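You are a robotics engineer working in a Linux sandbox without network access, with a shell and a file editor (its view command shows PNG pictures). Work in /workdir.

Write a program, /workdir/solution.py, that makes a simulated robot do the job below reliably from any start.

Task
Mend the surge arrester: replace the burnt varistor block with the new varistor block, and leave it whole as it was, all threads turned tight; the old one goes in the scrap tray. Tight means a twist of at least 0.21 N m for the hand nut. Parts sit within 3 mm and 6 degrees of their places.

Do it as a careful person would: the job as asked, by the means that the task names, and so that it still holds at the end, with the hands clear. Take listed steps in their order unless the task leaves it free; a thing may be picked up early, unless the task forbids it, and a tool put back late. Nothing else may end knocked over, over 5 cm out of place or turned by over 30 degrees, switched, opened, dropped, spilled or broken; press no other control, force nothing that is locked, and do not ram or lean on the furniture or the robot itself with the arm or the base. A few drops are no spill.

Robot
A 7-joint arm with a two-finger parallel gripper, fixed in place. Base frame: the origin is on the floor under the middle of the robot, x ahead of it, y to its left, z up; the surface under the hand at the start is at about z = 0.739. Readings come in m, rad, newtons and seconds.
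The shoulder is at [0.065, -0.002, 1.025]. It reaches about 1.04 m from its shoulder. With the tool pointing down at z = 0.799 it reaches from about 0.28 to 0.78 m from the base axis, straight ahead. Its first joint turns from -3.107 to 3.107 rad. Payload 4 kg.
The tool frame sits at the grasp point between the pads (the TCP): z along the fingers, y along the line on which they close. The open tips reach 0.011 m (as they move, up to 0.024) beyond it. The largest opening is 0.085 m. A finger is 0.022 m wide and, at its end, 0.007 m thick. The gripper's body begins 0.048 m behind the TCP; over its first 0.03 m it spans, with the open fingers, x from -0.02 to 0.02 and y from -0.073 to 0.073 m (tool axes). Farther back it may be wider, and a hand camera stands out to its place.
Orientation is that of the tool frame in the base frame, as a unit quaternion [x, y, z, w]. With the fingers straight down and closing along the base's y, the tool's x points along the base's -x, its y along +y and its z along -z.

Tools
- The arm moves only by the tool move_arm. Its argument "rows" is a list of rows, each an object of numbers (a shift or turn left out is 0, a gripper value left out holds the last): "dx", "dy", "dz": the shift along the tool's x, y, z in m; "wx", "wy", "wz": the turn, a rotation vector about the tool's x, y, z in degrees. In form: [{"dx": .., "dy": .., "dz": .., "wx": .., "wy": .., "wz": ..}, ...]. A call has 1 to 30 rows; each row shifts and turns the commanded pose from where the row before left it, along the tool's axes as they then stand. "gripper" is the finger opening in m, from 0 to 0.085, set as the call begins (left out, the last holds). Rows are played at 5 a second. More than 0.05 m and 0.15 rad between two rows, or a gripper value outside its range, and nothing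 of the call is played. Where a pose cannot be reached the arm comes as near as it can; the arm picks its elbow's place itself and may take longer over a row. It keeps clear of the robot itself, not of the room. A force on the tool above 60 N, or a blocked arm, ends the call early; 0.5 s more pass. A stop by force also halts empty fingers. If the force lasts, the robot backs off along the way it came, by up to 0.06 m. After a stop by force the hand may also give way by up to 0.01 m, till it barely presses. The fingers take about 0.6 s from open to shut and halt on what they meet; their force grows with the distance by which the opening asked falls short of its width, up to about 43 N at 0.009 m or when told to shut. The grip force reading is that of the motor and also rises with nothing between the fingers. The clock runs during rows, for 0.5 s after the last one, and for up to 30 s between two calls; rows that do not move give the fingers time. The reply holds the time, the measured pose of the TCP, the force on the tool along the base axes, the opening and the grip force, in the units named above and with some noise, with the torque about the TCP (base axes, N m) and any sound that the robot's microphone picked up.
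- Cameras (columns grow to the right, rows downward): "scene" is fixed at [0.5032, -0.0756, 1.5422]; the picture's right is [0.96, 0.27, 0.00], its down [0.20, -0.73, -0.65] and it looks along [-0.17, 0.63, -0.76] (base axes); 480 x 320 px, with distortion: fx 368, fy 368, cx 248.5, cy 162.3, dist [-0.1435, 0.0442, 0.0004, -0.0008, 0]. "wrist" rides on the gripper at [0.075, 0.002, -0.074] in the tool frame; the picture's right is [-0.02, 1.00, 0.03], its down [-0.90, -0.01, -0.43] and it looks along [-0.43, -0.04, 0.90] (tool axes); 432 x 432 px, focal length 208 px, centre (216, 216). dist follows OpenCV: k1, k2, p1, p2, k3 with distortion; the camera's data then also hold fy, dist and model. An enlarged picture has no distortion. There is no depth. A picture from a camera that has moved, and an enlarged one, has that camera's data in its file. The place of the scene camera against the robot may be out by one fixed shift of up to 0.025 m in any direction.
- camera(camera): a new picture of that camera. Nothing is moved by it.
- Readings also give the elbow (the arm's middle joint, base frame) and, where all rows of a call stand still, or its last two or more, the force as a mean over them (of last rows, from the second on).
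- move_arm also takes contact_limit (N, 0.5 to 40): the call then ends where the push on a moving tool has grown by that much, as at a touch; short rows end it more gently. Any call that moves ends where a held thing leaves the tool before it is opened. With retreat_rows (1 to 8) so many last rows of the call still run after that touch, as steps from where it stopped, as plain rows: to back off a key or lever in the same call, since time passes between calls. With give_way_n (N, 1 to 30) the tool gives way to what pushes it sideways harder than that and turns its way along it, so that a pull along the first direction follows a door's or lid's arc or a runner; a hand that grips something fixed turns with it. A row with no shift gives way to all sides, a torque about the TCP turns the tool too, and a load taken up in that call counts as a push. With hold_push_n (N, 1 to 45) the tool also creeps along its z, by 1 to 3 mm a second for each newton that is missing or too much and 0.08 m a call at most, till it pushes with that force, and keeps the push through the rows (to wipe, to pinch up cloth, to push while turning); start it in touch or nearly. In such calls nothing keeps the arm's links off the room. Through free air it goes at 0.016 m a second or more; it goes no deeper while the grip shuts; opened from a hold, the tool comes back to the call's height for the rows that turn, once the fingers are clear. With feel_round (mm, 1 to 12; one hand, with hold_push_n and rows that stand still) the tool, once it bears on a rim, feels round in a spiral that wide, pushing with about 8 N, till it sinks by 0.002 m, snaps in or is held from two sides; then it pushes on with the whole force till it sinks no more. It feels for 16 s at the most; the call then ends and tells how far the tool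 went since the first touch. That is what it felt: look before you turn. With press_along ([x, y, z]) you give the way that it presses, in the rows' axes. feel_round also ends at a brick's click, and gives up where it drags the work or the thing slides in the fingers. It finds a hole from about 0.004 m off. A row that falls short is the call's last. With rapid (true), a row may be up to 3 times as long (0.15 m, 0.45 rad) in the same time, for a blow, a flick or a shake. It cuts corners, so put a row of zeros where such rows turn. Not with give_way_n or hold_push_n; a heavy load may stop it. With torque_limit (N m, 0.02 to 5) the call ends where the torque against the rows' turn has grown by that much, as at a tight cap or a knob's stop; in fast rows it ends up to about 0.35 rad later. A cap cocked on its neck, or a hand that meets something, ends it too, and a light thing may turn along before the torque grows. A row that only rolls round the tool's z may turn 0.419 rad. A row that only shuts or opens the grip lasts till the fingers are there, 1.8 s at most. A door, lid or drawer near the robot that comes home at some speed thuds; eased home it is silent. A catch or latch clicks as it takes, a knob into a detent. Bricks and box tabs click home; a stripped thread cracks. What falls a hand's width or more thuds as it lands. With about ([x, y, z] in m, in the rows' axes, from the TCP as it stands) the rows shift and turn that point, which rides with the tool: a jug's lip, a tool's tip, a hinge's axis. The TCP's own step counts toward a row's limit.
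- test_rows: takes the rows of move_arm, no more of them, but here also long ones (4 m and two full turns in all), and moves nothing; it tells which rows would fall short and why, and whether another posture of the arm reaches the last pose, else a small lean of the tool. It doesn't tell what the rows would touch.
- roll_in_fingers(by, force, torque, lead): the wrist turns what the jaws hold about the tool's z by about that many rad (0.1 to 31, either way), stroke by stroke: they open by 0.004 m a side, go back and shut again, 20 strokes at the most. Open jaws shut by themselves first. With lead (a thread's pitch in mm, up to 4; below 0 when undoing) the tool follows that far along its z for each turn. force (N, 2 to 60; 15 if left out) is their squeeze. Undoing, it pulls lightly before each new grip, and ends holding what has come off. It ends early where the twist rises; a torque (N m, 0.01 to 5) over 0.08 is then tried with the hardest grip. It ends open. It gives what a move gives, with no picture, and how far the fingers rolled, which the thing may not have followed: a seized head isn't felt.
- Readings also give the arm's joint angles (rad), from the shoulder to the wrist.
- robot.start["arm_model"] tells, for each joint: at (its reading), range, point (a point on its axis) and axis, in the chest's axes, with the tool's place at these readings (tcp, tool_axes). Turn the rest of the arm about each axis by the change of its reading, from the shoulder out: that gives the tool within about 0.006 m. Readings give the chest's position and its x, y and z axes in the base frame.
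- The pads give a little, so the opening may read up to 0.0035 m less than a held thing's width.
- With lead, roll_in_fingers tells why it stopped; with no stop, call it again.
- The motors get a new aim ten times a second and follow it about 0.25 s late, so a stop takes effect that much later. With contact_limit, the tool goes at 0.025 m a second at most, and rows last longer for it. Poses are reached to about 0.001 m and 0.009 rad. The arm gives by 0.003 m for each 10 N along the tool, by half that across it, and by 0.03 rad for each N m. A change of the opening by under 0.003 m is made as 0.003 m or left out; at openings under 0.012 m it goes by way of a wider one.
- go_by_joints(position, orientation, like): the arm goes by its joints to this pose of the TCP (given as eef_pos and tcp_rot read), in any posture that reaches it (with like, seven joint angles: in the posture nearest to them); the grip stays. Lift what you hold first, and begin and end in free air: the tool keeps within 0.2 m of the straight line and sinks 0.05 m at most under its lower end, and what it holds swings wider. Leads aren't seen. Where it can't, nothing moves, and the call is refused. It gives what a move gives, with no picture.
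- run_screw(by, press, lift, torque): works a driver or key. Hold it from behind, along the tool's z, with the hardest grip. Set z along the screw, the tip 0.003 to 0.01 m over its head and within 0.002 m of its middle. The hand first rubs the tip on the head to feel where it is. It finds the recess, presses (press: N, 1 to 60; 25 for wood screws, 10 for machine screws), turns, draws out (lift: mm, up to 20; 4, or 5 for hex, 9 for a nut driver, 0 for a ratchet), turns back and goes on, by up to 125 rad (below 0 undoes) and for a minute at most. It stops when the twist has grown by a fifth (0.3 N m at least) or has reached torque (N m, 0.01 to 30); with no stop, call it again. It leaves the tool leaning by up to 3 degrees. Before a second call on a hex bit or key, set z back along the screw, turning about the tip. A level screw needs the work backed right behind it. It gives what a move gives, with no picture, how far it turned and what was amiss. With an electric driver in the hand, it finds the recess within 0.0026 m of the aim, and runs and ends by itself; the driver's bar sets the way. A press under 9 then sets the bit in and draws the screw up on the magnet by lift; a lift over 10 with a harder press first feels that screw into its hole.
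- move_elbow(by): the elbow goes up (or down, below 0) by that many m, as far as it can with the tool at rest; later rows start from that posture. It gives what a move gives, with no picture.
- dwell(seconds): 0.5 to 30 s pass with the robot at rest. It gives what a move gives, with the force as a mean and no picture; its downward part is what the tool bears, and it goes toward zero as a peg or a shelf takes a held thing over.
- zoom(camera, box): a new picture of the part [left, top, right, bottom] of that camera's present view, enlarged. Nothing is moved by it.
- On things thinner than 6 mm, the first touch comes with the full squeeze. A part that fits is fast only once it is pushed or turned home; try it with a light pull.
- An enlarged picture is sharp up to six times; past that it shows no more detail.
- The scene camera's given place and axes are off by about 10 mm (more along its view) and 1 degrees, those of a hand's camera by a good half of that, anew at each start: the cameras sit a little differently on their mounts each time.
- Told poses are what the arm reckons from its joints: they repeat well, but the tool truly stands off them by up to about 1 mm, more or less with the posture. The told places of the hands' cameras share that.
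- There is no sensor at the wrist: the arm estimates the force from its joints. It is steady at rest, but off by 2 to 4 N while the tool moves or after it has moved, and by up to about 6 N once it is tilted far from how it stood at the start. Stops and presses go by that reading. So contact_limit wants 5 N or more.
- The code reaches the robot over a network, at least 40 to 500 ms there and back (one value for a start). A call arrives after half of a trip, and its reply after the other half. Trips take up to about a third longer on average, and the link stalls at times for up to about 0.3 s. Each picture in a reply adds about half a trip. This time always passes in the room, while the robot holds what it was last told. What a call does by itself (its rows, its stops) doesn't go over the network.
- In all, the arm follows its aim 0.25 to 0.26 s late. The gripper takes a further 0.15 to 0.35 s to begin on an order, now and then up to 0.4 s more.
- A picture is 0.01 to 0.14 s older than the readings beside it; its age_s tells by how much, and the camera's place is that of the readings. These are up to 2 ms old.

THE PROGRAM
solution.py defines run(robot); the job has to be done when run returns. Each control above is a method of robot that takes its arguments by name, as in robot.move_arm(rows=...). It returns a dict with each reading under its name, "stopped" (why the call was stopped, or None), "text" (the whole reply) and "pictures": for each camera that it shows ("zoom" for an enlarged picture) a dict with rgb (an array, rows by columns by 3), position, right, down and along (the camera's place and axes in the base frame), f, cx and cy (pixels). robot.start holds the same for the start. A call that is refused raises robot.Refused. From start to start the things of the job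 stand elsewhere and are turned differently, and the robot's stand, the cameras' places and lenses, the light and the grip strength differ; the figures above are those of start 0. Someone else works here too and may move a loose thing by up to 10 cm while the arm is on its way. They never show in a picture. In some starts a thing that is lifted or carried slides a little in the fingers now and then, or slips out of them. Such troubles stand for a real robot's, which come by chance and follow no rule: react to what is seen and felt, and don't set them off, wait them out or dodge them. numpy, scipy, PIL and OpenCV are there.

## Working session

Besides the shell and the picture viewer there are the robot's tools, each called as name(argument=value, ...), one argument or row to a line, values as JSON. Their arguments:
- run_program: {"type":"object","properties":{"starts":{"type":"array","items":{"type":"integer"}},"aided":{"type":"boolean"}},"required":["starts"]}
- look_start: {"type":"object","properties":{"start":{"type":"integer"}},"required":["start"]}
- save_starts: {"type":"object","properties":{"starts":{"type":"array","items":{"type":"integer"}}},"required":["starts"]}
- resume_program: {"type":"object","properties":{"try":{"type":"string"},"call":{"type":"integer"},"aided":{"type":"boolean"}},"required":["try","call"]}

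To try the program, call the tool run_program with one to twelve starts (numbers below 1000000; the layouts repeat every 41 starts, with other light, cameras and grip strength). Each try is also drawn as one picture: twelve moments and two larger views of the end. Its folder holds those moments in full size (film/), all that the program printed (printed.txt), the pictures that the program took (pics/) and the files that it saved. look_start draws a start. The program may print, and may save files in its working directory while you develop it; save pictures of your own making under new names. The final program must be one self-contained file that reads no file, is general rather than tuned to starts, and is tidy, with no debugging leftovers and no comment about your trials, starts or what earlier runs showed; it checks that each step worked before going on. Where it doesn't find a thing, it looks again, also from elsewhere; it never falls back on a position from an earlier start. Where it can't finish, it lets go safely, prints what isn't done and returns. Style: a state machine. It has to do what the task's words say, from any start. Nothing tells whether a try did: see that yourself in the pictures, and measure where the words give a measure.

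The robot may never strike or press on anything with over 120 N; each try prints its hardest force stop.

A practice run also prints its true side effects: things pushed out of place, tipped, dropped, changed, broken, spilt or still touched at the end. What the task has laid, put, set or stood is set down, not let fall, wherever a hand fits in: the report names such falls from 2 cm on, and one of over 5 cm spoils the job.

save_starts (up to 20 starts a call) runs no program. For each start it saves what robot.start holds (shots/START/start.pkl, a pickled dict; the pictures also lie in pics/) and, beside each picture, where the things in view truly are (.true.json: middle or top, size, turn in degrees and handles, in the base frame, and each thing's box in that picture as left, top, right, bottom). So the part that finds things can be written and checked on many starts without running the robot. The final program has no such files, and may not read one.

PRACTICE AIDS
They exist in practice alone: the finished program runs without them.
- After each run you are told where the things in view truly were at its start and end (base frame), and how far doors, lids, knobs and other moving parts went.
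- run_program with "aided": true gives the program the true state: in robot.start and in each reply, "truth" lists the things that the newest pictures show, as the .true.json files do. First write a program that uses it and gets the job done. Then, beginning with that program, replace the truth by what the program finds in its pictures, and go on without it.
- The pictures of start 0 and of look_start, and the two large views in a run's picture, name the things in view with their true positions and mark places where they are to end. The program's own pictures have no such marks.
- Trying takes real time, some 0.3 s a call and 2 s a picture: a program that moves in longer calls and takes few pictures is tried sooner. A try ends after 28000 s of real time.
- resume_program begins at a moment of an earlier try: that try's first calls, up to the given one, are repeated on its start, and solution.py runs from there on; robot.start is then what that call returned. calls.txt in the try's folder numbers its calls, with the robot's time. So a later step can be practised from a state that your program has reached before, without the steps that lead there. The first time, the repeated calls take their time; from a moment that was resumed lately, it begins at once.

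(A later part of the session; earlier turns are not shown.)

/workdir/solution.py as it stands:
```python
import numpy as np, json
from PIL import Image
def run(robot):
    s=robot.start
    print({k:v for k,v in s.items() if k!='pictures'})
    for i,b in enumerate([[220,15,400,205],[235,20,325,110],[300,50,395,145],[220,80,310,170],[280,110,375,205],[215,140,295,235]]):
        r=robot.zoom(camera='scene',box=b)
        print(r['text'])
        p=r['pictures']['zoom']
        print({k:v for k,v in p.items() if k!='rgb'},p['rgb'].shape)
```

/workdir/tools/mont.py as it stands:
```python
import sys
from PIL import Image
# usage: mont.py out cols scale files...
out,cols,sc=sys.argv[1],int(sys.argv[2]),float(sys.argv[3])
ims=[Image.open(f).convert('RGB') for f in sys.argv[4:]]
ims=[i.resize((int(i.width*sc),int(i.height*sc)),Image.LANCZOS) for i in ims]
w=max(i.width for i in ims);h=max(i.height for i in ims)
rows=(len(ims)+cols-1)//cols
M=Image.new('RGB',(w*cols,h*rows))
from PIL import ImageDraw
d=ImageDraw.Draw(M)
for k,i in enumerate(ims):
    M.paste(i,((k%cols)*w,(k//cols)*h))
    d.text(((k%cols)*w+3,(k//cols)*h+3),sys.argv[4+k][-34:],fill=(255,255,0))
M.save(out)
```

View /workdir/v/a.png

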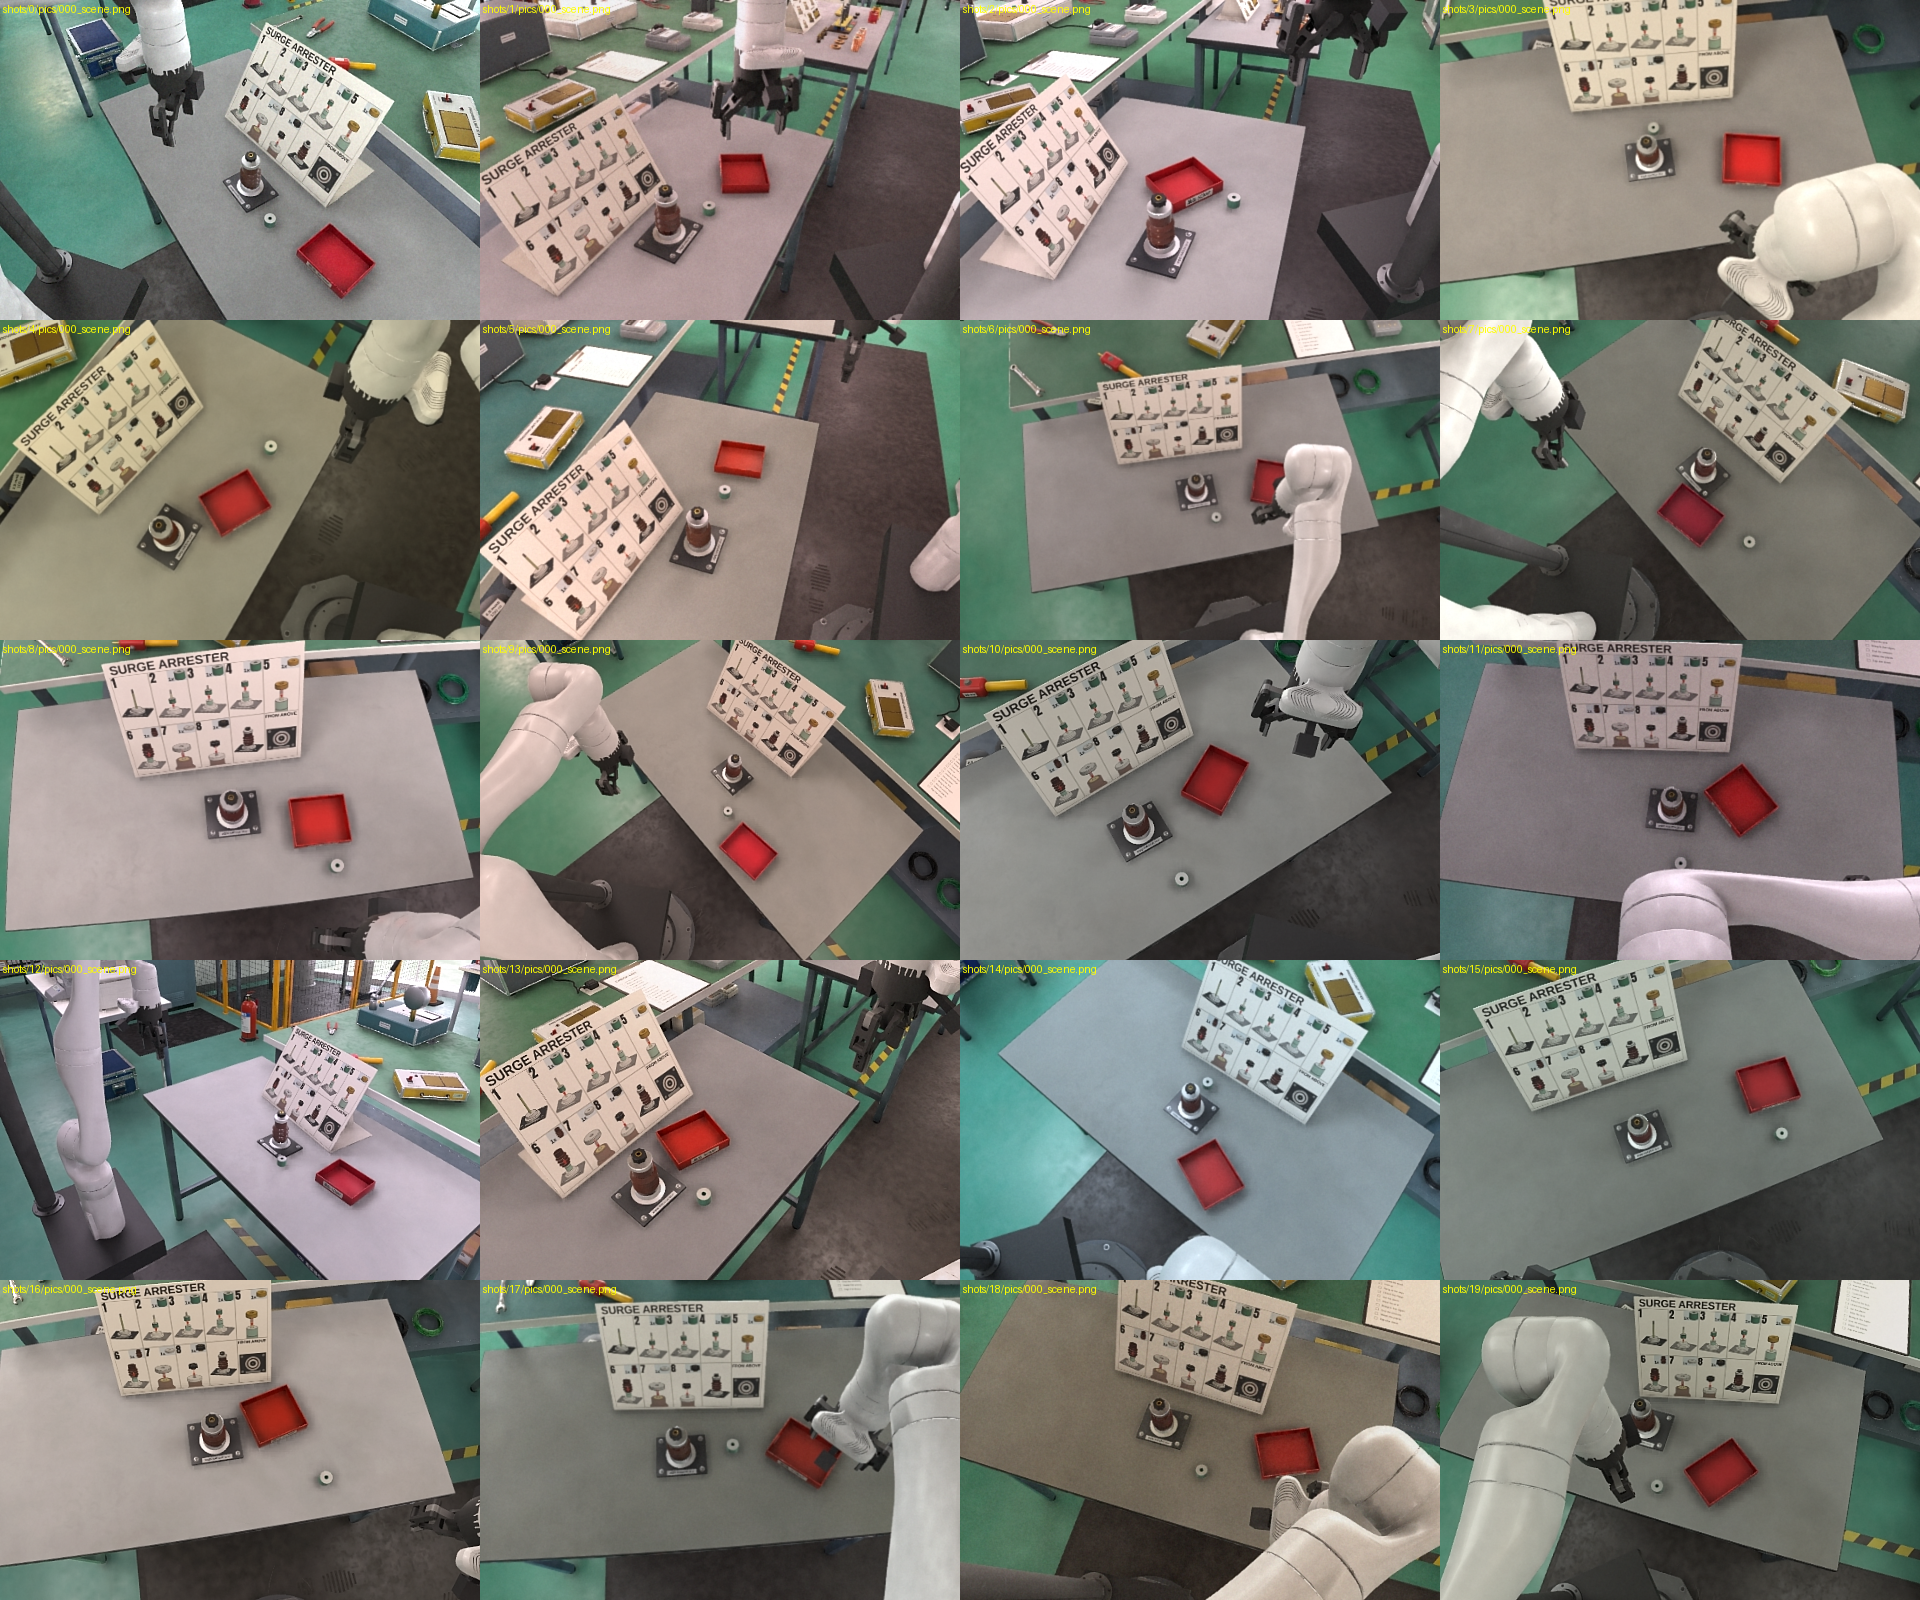

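View /workdir/v/b.png

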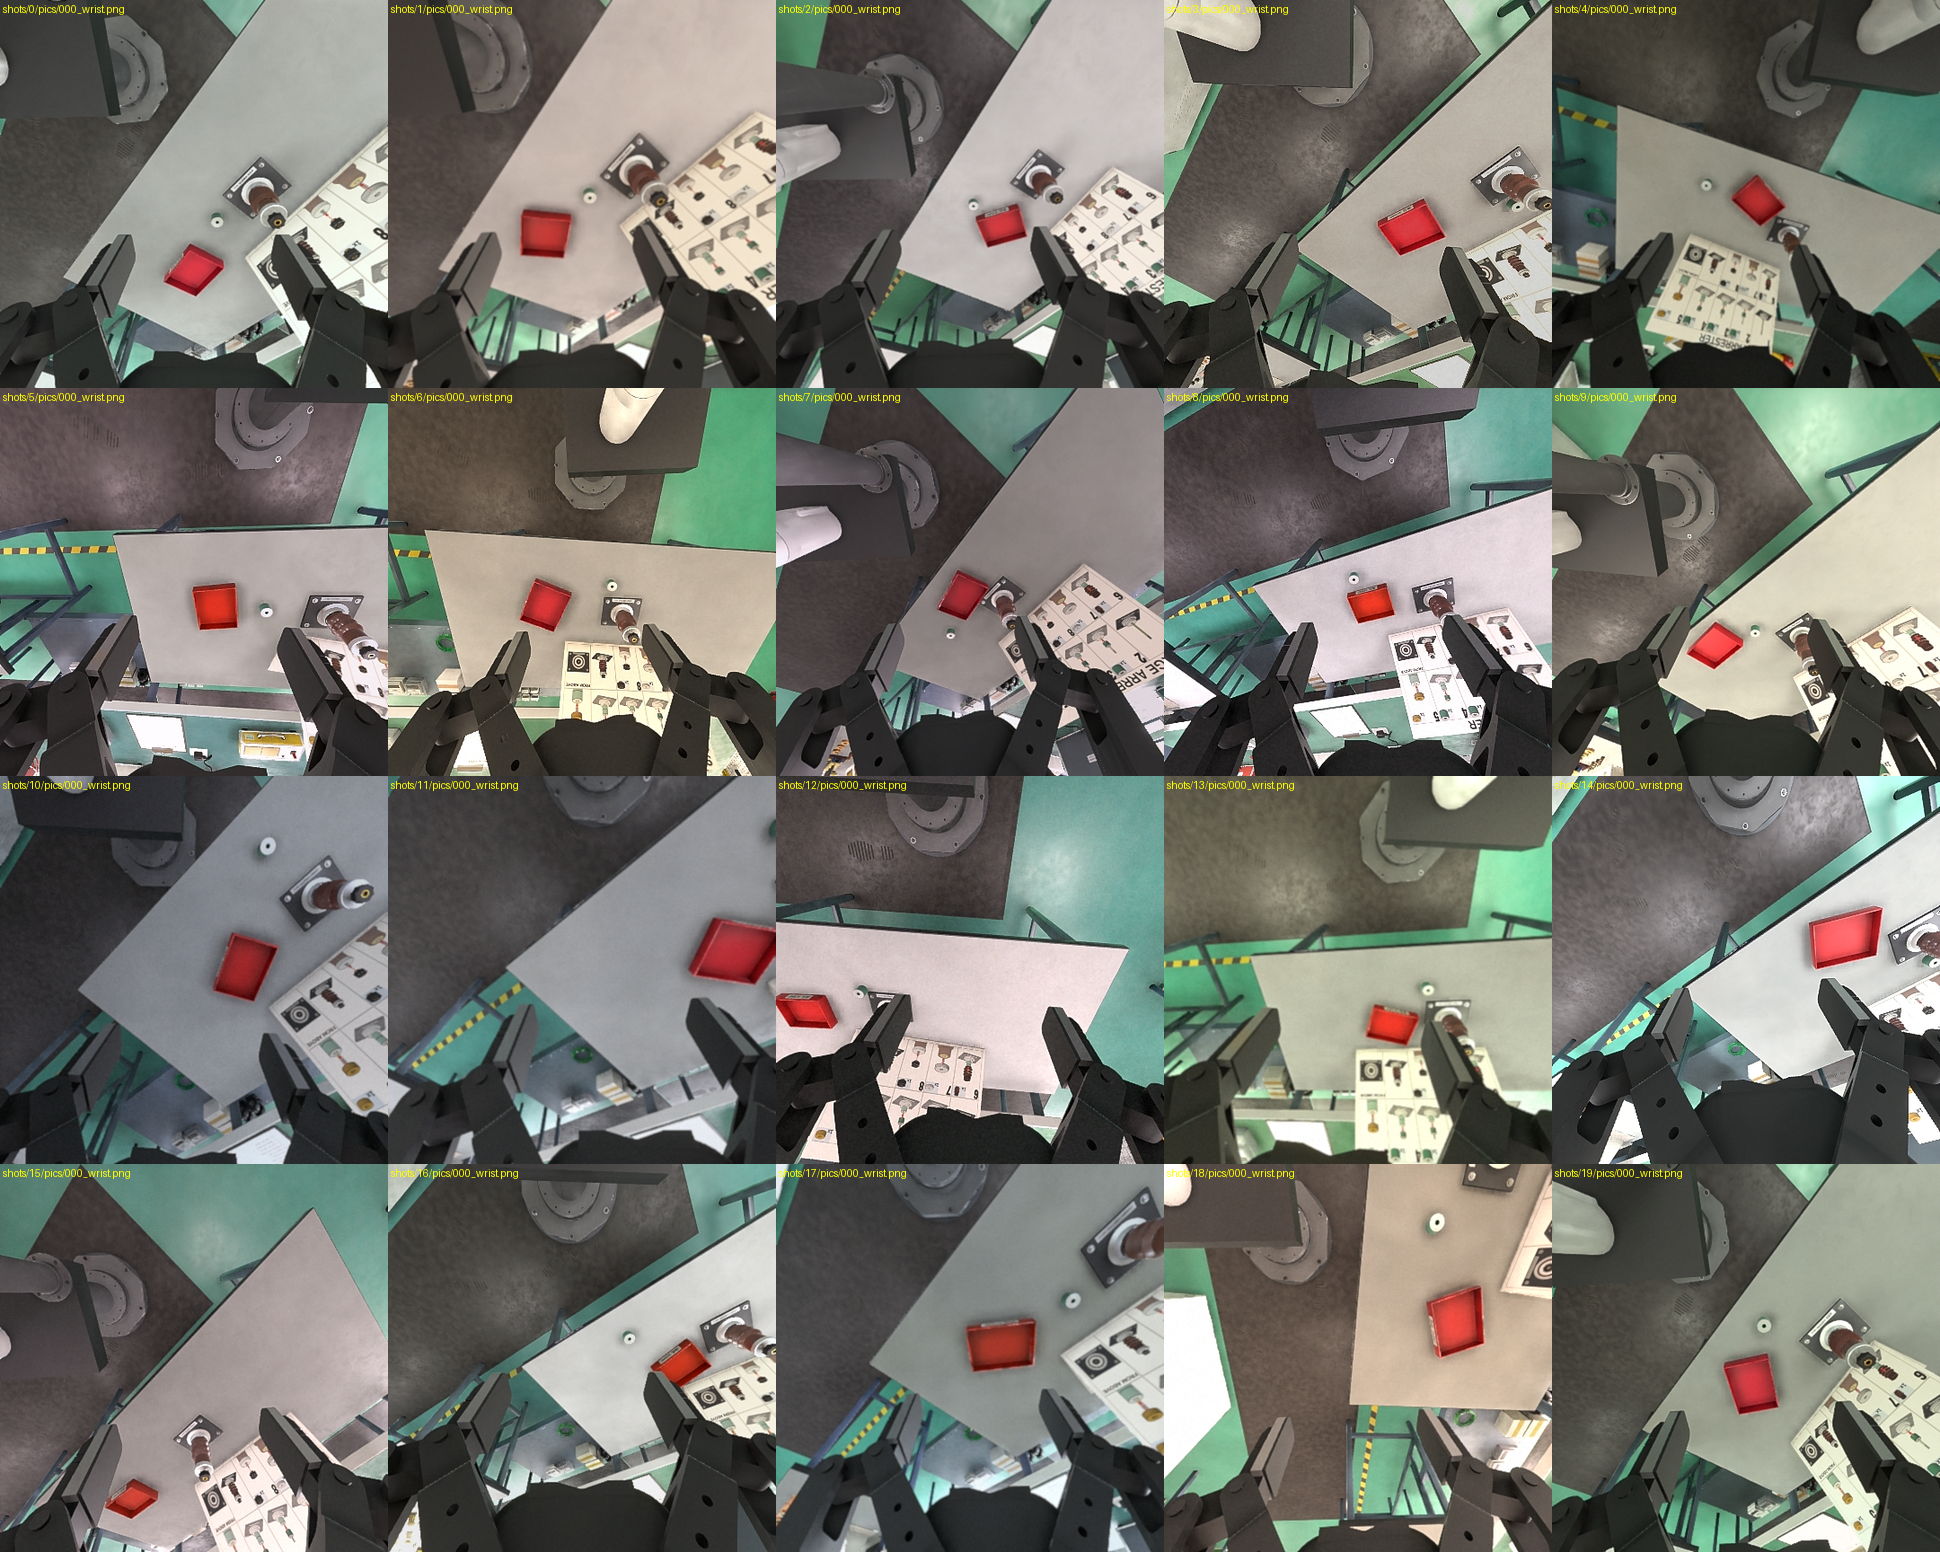

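```bash
cd /workdir; mkdir -p exp; cat > exp/base.py <<'EOF'
import numpy as np, json, pickle, cv2
from scipy.spatial.transform import Rotation as Rot
np.set_printoptions(precision=4,suppress=True,linewidth=200)
def down(yaw,tilt=0.0):
    """tool down; tool -x points along yaw; tilt>0 points the fingers toward yaw"""
    return Rot.from_euler('z',yaw).as_matrix()@Rot.from_euler('y',-tilt).as_matrix()@np.diag([-1.,1,-1])
def tip(w): return 0.011+np.sqrt(0.057**2-(w/2-0.005)**2)-0.043
class Arm:
    def __init__(s,robot):
        s.r=robot; s.take(robot.start); s.sync(); s.n=0; s.shots=[]
    def take(s,o):
        if 'eef_pos' in o:
            s.o=o; s.p=np.array(o['eef_pos']); s.R=Rot.from_quat(o['tcp_rot']).as_matrix()
        return o
    def sync(s): s.cp=s.p.copy(); s.cR=s.R.copy()
    def log(s,tag,o):
        s.n+=1
        extra=[l for l in o['text'].split('\n') if l.split(':')[0] not in ('clock','eef_pos','tcp_rot','force','moment','finger_gap','grasp_force','joint angles','elbow','chest position','chest axes')]
        print(s.n,tag,'t',o.get('clock'),'p',o.get('eef_pos'),'e',np.round((s.p-s.cp)*1000,1),'er',np.round(Rot.from_matrix(s.cR.T@s.R).as_rotvec()*1000,0),'F',o.get('force'),'M',o.get('moment'),'g',o.get('finger_gap'),o.get('grasp_force'),o['stopped'],extra,list(o['pictures']))
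    def call(s,name,**k):
        o=s.take(getattr(s.r,name)(**k)); s.log(name,o); return o
    def go(s,p,R=None,step=0.04,astep=0.14,still=0,tag='go',**k):
        p=np.array(p,float); R=s.cR if R is None else R
        rv=Rot.from_matrix(s.cR.T@R).as_rotvec()
        n=int(max(1,np.ceil(np.linalg.norm(p-s.cp)/step),np.ceil(np.linalg.norm(rv)/astep)))
        rows=[];Rc=s.cR
        for i in range(n):
            d=Rc.T@(p-s.cp)/n; w=np.degrees(rv/n)
            rows.append(dict(dx=d[0],dy=d[1],dz=d[2],wx=w[0],wy=w[1],wz=w[2])); Rc=Rc@Rot.from_rotvec(rv/n).as_matrix()
        rows=[{a:float(b) for a,b in r.items()} for r in rows]+[{'dx':0.0}]*still
        s.cp=p; s.cR=R
        for i in range(0,len(rows),30):
            o=s.take(s.r.move_arm(rows=rows[i:i+30],**k)); s.log(tag,o)
            if o['stopped']: s.sync(); break
        return o
    def grip(s,w,n=1): 
        o=s.take(s.r.move_arm(rows=[{'dx':0.0}]*n,gripper=w)); s.log('grip',o); return o
    def pic(s,cam='wrist',box=None,tag=''):
        o=s.r.camera(camera=cam) if box is None else s.r.zoom(camera=cam,box=[int(b) for b in box])
        s.n+=1
        P=list(o['pictures'].values())[0]
        s.shots.append(dict(tag=tag,pic=P,p=s.p.copy(),R=s.R.copy(),truth=o.get('truth')))
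        print(s.n,'pic',tag,[k for k in o],o['text'][:100])
        return P,o.get('truth')
    def save(s): pickle.dump(s.shots,open('shots.pkl','wb'))
def proj(P,X):
    d=np.array(X)-P['position']; z=d@P['along']
    return np.array([P['cx']+P['f']*(d@P['right'])/z,P['cy']+P['f']*(d@P['down'])/z])
def show(T):
    for t in T or []: print('    ',t)
EOF
cat > exp/e1.py <<'EOF'
def run(robot):
    a=Arm(robot); T={t['name']:t for t in robot.start['truth']}
    SC=robot.start['pictures']['scene']
    c=np.array(T['hand nut']['centre'][:2]); tz=T['varistor block']['foot_top_z'][0]
    yaw=np.radians(T['end plate']['yaw']+90); R=down(yaw)
    out=np.array([np.cos(yaw),np.sin(yaw)]); left=np.array([-out[1],out[0]])
    ptop=T['end plate']['foot_top_z'][1]
    def look(tag):
        P,t=a.pic(tag=tag)
        a.pic(box=[144,200,288,344],tag=tag)
        u=proj(SC,[*c,tz+0.11]); P,t=a.pic('scene',[u[0]-45,u[1]-30,u[0]+45,u[1]+30],tag=tag); show(t)
    a.go([*c,ptop+0.07],R,gripper=0.05); look('above')
    a.go([*c,ptop+0.029],step=0.01,still=3)
    a.grip(0.02,4)
    a.call('dwell',seconds=1)
    look('gripped')
    for i in range(3):
        o=a.call('roll_in_fingers',by=-25,force=30,lead=-1.25); print(o['joint angles'])
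        if o['finger_gap']<0.03: break
    a.sync(); look('rolled')
    a.go(a.cp+[0,0,0.03],step=0.005); look('lifted')
    def park(xy,drop,w):
        z=a.cp[2]
        a.go([*xy,z],R)
        a.go([*xy,tz+drop+0.01])
        a.go([*xy,tz+drop-0.01],step=0.002,contact_limit=6)
        a.call('dwell',seconds=0.5)
        a.grip(w)
        a.go([*xy,ptop+0.07])
    park(c+left*0.12-out*0.08,0.028,0.05)
    a.go([*c,ptop+0.07],R,gripper=0.07); look('nonut')
    z=ptop-0.010+tip(0.048)
    a.go([*c,z],step=0.01); a.grip(0.03,4); look('plate')
    a.go([*c,z+0.04],step=0.005)
    park(c+left*0.12,tip(0.048)+0.001,0.07)
    a.go([*c,ptop+0.07],R,gripper=0.07); look('noplate')
    hf,ht=T['porcelain housing']['foot_top_z']
    z=ht-0.014+tip(0.045)
    a.go([*c,z],step=0.01); a.grip(0.03,4); look('housing')
    a.go([*c,z+0.12],step=0.008); look('housing up')
    park(c+left*0.24,z-hf,0.07)
    a.go([*c,ptop+0.07],R,gripper=0.085); look('stack')
    a.go([*(c-out*0.05),ptop+0.03],R); look('stack')
    a.save()
EOF
cat exp/base.py exp/e1.py > solution.py
```

```text
(no output)
```

run_program(
  starts=[0],
  aided=true,
)

```text
start 0: the program ran to its end; ended at 241 s after 69 calls; force stops 0; side effects: none; picture: runs/003_start0/film.png
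truly, at the start (base frame, m): varistor block middle [0.408, 0.442, 0.751], turned -158.0 degrees; porcelain housing middle [0.331, 0.532, 0.807], turned -41.0 degrees; end plate middle [0.331, 0.532, 0.853], turned -41.0 degrees; hand nut middle [0.331, 0.532, 0.869], turned -28.0 degrees; scrap tray top [0.584, 0.378, 0.743], turned -34.0 degrees
truly, at the end (base frame, m): varistor block middle [0.331, 0.532, 0.779], turned -41.0 degrees; varistor block middle [0.331, 0.532, 0.802], turned -41.0 degrees; varistor block middle [0.408, 0.442, 0.751], turned -158.0 degrees; pressure disc middle [0.331, 0.532, 0.842], turned -41.0 degrees; porcelain housing middle [0.156, 0.684, 0.779], turned -41.0 degrees; end plate middle [0.24, 0.611, 0.745], turned -41.0 degrees; hand nut middle [0.188, 0.55, 0.748], turned 152.0 degrees; burnt varistor block middle [0.331, 0.532, 0.825], turned -41.0 degrees; scrap tray top [0.584, 0.378, 0.743], turned -34.0 degrees; leaflet middle [0.416, 0.741, 0.882], turned -36.0 degrees; scrap tray middle [0.584, 0.378, 0.754], turned -34.0 degrees
': [0.584, 0.378, 0.743], 'size': [0.136, 0.105], 'yaw': -34.0}
     {'name': 'leaflet', 'centre': [0.416, 0.741, 0.882], 'size': [0.452, 0.207, 0.285], 'yaw': -36.0, 'tilt': 0, 'foot_top_z': [0.739, 1.025]}
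     {'name': 'scrap tray', 'centre': [0.584, 0.378, 0.754], 'size': [0.146, 0.115, 0.03], 'yaw': -34.0, 'tilt': 0, 'foot_top_z': [0.739, 0.769]}
66 go t 239.9 p [0.2983, 0.4935, 0.8884] e [ 0.1 -0.8 -0.6] er [-2. -1. -1.] F [0.6, -0.6, 0.6] M [0.13, 0.0, 0.1] g 0.0852 0.0 None ["joints allow a turn about the tool's z of: [6.283, -0.873]"] []
67 pic stack ['stopped', 'text', 'taken', 'truth', 'pictures'] taken
68 pic stack ['stopped', 'text', '3.00 times; it has an f, cx and cy of its own', 'truth', 'pictures'] 3.00 times; it has an f, cx and cy of its own
69 pic stack ['stopped', 'text', '5.31 times; it has an f, cx and cy of its own', 'truth', 'pictures'] 5.31 times; it has an f, cx and cy of its own
     {'name': 'varistor block', 'centre': [0.331, 0.532, 0.779], 'size': [0.03, 0.03, 0.023], 'yaw': -41.0, 'tilt': 0, 'foot_top_z': [0.768, 0.791]}
     {'name': 'varistor block', 'centre': [0.331, 0.532, 0.802], 'size': [0.03, 0.03, 0.023], 'yaw': -41.0, 'tilt': 0, 'foot_top_z': [0.791, 0.813]}
     {'name': 'varistor block', 'centre': [0.408, 0.442, 0.751], 'size': [0.03, 0.03, 0.023], 'yaw': -158.0, 'tilt': 0, 'foot_top_z': [0.739, 0.762]}
     {'name': 'pressure disc', 'centre': [0.331, 0.532, 0.842], 'size': [0.03, 0.03, 0.011], 'yaw': -41.0, 'tilt': 0, 'foot_top_z': [0.836, 0.848]}
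     {'name': 'porcelain housing', 'centre': [0.156, 0.684, 0.779], 'size': [0.055, 0.055, 0.079], 'yaw': -41.0, 'tilt': 0, 'foot_top_z': [0.739, 0.819]}
     {'name': 'end plate', 'centre': [0.24, 0.611, 0.745], 'size': [0.048, 0.048, 0.011], 'yaw': -41.0, 'tilt': 0, 'foot_top_z': [0.739, 0.751]}
     {'name': 'hand nut', 'centre': [0.188, 0.55, 0.748], 'size': [0.027, 0.027, 0.017], 'yaw': 152.0, 'tilt': 0, 'foot_top_z': [0.739, 0.756]}
     {'name': 'burnt varistor block', 'centre': [0.331, 0.532, 0.825], 'size': [0.03, 0.03, 0.023], 'yaw': -41.0, 'tilt': 0, 'foot_top_z': [0.813, 0.836]}
     {'name': 'scrap tray', 'top': [0.584, 0.378, 0.743], 'size': [0.136, 0.105], 'yaw': -34.0}
     {'name': 'leaflet', 'centre': [0.416, 0.741, 0.882], 'size': [0.452, 0.207, 0.285], 'yaw': -36.0, 'tilt': 0, 'foot_top_z': [0.739, 1.025]}
     {'name': 'scrap tray', 'centre': [0.584, 0.378, 0.754], 'size': [0.146, 0.115, 0.03], 'yaw': -34.0, 'tilt': 0, 'foot_top_z': [0.739, 0.769]}
```

```bash
cd /workdir; grep -v "^     {" runs/003_start0/printed.txt | grep -v " pic " | sed 's/"joints allow a turn about the tool.s z of: /J/' | cut -c1-420; ls runs/003_start0/pics | grep png | tr '\n' ' '; python3 tools/mont.py v/a.png 6 0.7 $(ls runs/003_start0/pics/*.png | tail -n +3)
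```

```text
1 go t 2.0 p [0.3312, 0.5323, 0.9288] e [ 0.2  0.3 -0.2] er [-2.  5. -3.] F [0.2, -2.4, 0.2] M [0.33, -0.06, -0.07] g 0.0504 0.1 None [J[6.283, -0.524]"] []
5 go t 5.5 p [0.3309, 0.5322, 0.888] e [-0.1  0.2  0. ] er [-3.  1. -1.] F [0.9, -1.1, -0.1] M [0.12, 0.07, 0.01] g 0.0504 0.1 None ['mean force: [0.85, -1.07, -0.3]', J[6.283, -0.524]"] []
6 grip t 7.7 p [0.3306, 0.5325, 0.8883] e [-0.4  0.5  0.3] er [-2. -1. -1.] F [0.7, 1.5, -0.2] M [0.12, 0.06, 0.02] g 0.0268 25.4 None ['mean force: [0.8, 0.1, -0.15]', J[6.283, -0.524]"] []
7 dwell t 9.4 p [0.3306, 0.5325, 0.8883] e [-0.4  0.5  0.3] er [-2. -1. -1.] F [0.7, 1.4, -0.2] M [0.13, 0.05, 0.01] g 0.0268 24.7 None ['mean force: [0.73, 1.45, -0.18]'] []
11 roll_in_fingers t 81.8 p [0.3306, 0.5325, 0.8912] e [-0.4  0.5  3.2] er [   4.   -5. -174.] F [0.7, 0.7, -0.5] M [-0.06, 0.15, 0.21] g 0.0404 0.1 None ['mean force: [0.64, 0.68, -0.52]', 'fingers rolled: -12.741', 'strokes: 5'] []
[0.801, 0.908, -0.686, 1.124, 0.555, 1.279, 2.73]
12 roll_in_fingers t 153.6 p [0.3306, 0.5326, 0.8947] e [-0.4  0.6  6.7] er [  -7.   -8. -353.] F [-0.6, -0.3, -1.2] M [0.05, -0.19, 0.05] g 0.0404 0.0 None ['mean force: [-0.58, -0.28, -1.25]', 'fingers rolled: -12.741', 'strokes: 5'] []
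[0.742, 0.949, -0.84, 1.119, 0.668, 1.325, 2.848]
13 roll_in_fingers t 172.7 p [0.331, 0.5328, 0.9006] e [ 0.   0.8 12.6] er [  -7.   -8. -353.] F [0.0, -1.0, 0.4] M [0.14, -0.02, 0.06] g 0.0268 43.1 it has come off its thread and is still held ['fingers rolled: -3.142', 'strokes: 2', 'stopped: it has come off its thread and is still held'] []
[0.738, 0.946, -0.852, 1.11, 0.674, 1.34, 2.85]
17 go t 176.1 p [0.331, 0.5323, 0.9304] e [ 0.  -0.5 -0.2] er [-0.  0. -2.] F [-0.1, 0.0, -0.1] M [0.0, 0.04, -0.12] g 0.0268 42.5 None [J[6.283, -0.349]"] []
21 go t 178.8 p [0.1874, 0.5497, 0.931] e [-0.6 -0.7  0.4] er [ 1. -2.  4.] F [0.9, -1.1, -0.1] M [0.17, 0.15, 0.18] g 0.0268 42.4 None [J[6.283, -0.873]"] []
22 go t 180.3 p [0.1876, 0.5498, 0.7765] e [-0.4 -0.6 -0.5] er [-4.  0. -1.] F [-1.6, 0.7, 0.9] M [-0.1, -0.26, 0.04] g 0.0268 42.8 None [J[6.283, -1.047]"] []
23 go t 182.4 p [0.1881, 0.5496, 0.7707] e [ 0.1 -0.8 13.7] er [-1.  2. -1.] F [-1.6, 0.1, 1.6] M [-0.06, -0.18, 0.14] g 0.0268 42.9 stopped in row 7: the force on the tool changed by as much as was asked; the commanded pose now lies on the row's line, as far along as the tool got [J[6.283, -1.047]", "stopped in row 7: the force on the tool changed by as much as was asked; the commanded pose now lies on the row's lin
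24 dwell t 183.7 p [0.1881, 0.5496, 0.7707] e [0. 0. 0.] er [0. 0. 0.] F [-1.5, 0.1, 1.3] M [-0.06, -0.18, 0.15] g 0.0268 43.3 None ['mean force: [-1.48, 0.09, 1.41]'] []
25 grip t 185.0 p [0.1881, 0.5497, 0.7707] e [0.  0.1 0. ] er [0. 0. 0.] F [-1.5, 0.1, 1.4] M [-0.05, -0.18, 0.15] g 0.0504 0.0 None ['mean force: [-1.51, 0.13, 1.4]', J[6.283, -1.047]"] []
26 go t 187.3 p [0.1872, 0.55, 0.9285] e [-0.8 -0.4 -0.5] er [0. 0. 0.] F [0.2, -0.8, 0.9] M [0.03, 0.04, 0.09] g 0.0504 0.1 None [J[6.283, -1.047]"] []
27 go t 189.6 p [0.3292, 0.5326, 0.9295] e [-1.8  0.6  0.5] er [ 1. -2.  1.] F [-0.2, -1.1, -0.6] M [0.16, 0.02, -0.03] g 0.0704 0.1 None [J[6.283, -0.698]"] []
31 go t 193.5 p [0.3306, 0.5323, 0.871] e [-0.4  0.3  0.3] er [2. 1. 1.] F [-1.2, 0.5, 1.9] M [-0.03, -0.14, 0.15] g 0.0704 0.1 None [J[6.283, -0.698]"] []
32 grip t 195.7 p [0.3309, 0.5319, 0.8716] e [-0.1 -0.1  0.9] er [0. 0. 1.] F [-0.8, 0.7, 2.1] M [-0.06, -0.09, 0.13] g 0.0476 43.1 None ['mean force: [-0.84, 0.79, 2.02]', J[6.283, -0.698]"] []
36 go t 199.4 p [0.3308, 0.5326, 0.9111] e [-0.2  0.6  0.4] er [0. 0. 1.] F [-0.2, -0.7, -1.5] M [0.16, -0.03, 0.05] g 0.0476 42.9 None [J[6.283, -0.698]"] []
37 go t 201.0 p [0.2397, 0.6114, 0.9102] e [-0.7  0.7 -0.5] er [ 3. -1.  1.] F [-0.6, 0.0, 1.1] M [-0.01, -0.05, 0.14] g 0.0476 42.8 None [J[5.934, -0.698]"] []
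38 go t 202.5 p [0.2402, 0.6117, 0.7717] e [-0.2  1.  -0. ] er [ 1. -2.  1.] F [0.6, -0.8, 1.2] M [0.06, 0.06, 0.08] g 0.0476 42.3 None [J[6.109, -0.873]"] []
39 go t 204.9 p [0.2402, 0.6113, 0.7631] e [-0.2  0.6 11.4] er [0. 0. 1.] F [0.9, 0.2, 1.9] M [-0.05, 0.04, 0.17] g 0.0476 42.9 stopped in row 8: the force on the tool changed by as much as was asked; the commanded pose now lies on the row's line, as far along as the tool got [J[6.109, -0.873]", "stopped in row 8: the force on the tool changed by as much as was asked; the commanded pose now lies on the row's line, as
40 dwell t 206.1 p [0.2401, 0.6113, 0.7631] e [-0.1  0.   0. ] er [0. 0. 0.] F [0.8, 0.3, 1.8] M [-0.06, 0.03, 0.18] g 0.0476 42.8 None ['mean force: [0.82, 0.3, 1.86]'] []
41 grip t 207.7 p [0.2404, 0.6105, 0.7633] e [ 0.2 -0.8  0.2] er [0. 0. 0.] F [0.7, 0.7, 1.3] M [-0.08, 0.06, 0.16] g 0.0704 0.1 None ['mean force: [0.68, 0.58, 1.44]', J[6.109, -0.873]"] []
42 go t 210.2 p [0.2405, 0.6105, 0.9283] e [ 0.1 -0.2 -0.7] er [0. 0. 0.] F [0.6, 0.3, 0.6] M [-0.03, 0.09, 0.09] g 0.0704 0.0 None [J[5.934, -0.698]"] []
43 go t 211.8 p [0.3307, 0.5311, 0.9289] e [-0.3 -0.9 -0.1] er [-4. -2. -1.] F [-1.3, -1.3, 1.5] M [0.27, -0.12, 0.11] g 0.0704 0.1 None [J[6.283, -0.698]"] []
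47 go t 216.0 p [0.331, 0.5313, 0.8552] e [ 0.  -0.7 -0. ] er [0. 0. 1.] F [-0.2, -1.2, 1.7] M [0.23, -0.04, 0.1] g 0.0704 0.0 None [J[6.283, -0.698]"] []
48 grip t 218.2 p [0.3311, 0.5313, 0.8553] e [ 0.1 -0.7  0.1] er [0. 0. 1.] F [0.0, -1.0, 1.8] M [0.22, -0.03, 0.09] g 0.0428 43.0 None ['mean force: [-0.12, -1.06, 1.73]', J[6.283, -0.698]"] []
52 go t 223.1 p [0.33, 0.5316, 0.9757] e [-1.  -0.4  0.5] er [ 0.  0. -1.] F [-0.3, -0.7, -0.8] M [0.07, -0.06, 0.02] g 0.0428 42.7 None [J[6.283, -0.524]"] []
56 go t 226.7 p [0.1545, 0.6831, 0.9746] e [ 4.6 -6.4 -0.6] er [ 1. -6. -1.] F [0.7, 0.0, 0.4] M [-0.03, -0.05, 0.1] g 0.0428 42.8 None ['out of reach, approached as far as the arm can: row 6 (row 6: joint 4 at its end (1 is at the shoulder); short by 0.008 m and 0.0 rad)', J[5.585, -0.524]"] []
57 go t 228.6 p [0.1554, 0.683, 0.8357] e [ 5.5 -6.5 -0.5] er [ 2. -5. -1.] F [1.0, -0.4, -1.7] M [0.1, 0.11, 0.04] g 0.0428 42.9 None [J[5.76, -0.698]"] []
58 go t 231.1 p [0.1547, 0.6837, 0.8268] e [ 4.8 -5.8 10.6] er [-0. -4. -1.] F [1.2, 0.2, 0.7] M [-0.09, 0.2, 0.17] g 0.0428 42.2 stopped in row 8: the force on the tool changed by as much as was asked; the commanded pose now lies on the row's line, as far along as the tool got [J[5.76, -0.698]", "stopped in row 8: the force on the tool changed by as much as was asked; the commanded pose now lies on the row's line, a
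59 dwell t 232.4 p [0.1548, 0.6837, 0.8268] e [0.1 0.  0. ] er [ 3. -1. -0.] F [1.2, 0.2, 0.5] M [-0.09, 0.18, 0.17] g 0.0428 43.2 None ['mean force: [1.23, 0.2, 0.62]'] []
60 grip t 233.9 p [0.1548, 0.6838, 0.8268] e [0.1 0.1 0. ] er [ 3. -1. -0.] F [1.3, 0.2, 0.6] M [-0.06, 0.17, 0.16] g 0.0708 0.0 None ['mean force: [1.24, 0.22, 0.5]', J[5.76, -0.698]"] []
61 go t 235.4 p [0.149, 0.6884, 0.9293] e [-0.9 -1.1  0.3] er [ 1. -2. -0.] F [-0.6, -1.8, 1.6] M [0.23, -0.2, 0.17] g 0.0708 0.0 None [J[5.585, -0.524]"] []
62 go t 237.5 p [0.3309, 0.5318, 0.93] e [-0.1 -0.2  1. ] er [-3. -8. -1.] F [0.5, -0.8, 1.1] M [0.04, 0.08, 0.12] g 0.0852 0.1 None [J[6.283, -0.524]"] []
66 go t 239.9 p [0.2983, 0.4935, 0.8884] e [ 0.1 -0.8 -0.6] er [-2. -1. -1.] F [0.6, -0.6, 0.6] M [0.13, 0.0, 0.1] g 0.0852 0.0 None [J[6.283, -0.873]"] []
000_scene.png 000_wrist.png 002_wrist.png 003_zoom.png 004_zoom.png 009_wrist.png 010_zoom.png 011_zoom.png 018_wrist.png 019_zoom.png 020_zoom.png 022_wrist.png 023_zoom.png 024_zoom.png 033_wrist.png 034_zoom.png 035_zoom.png 039_wrist.png 040_zoom.png 041_zoom.png 051_wrist.png 052_zoom.png 053_zoom.png 057_wrist.png 058_zoom.png 059_zoom.png 061_wrist.png 062_zoom.png 063_zoom.png 072_wrist.png 073_zoom.png 074_zoom.png 076_wrist.png 077_zoom.png 078_zoom.png 
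```

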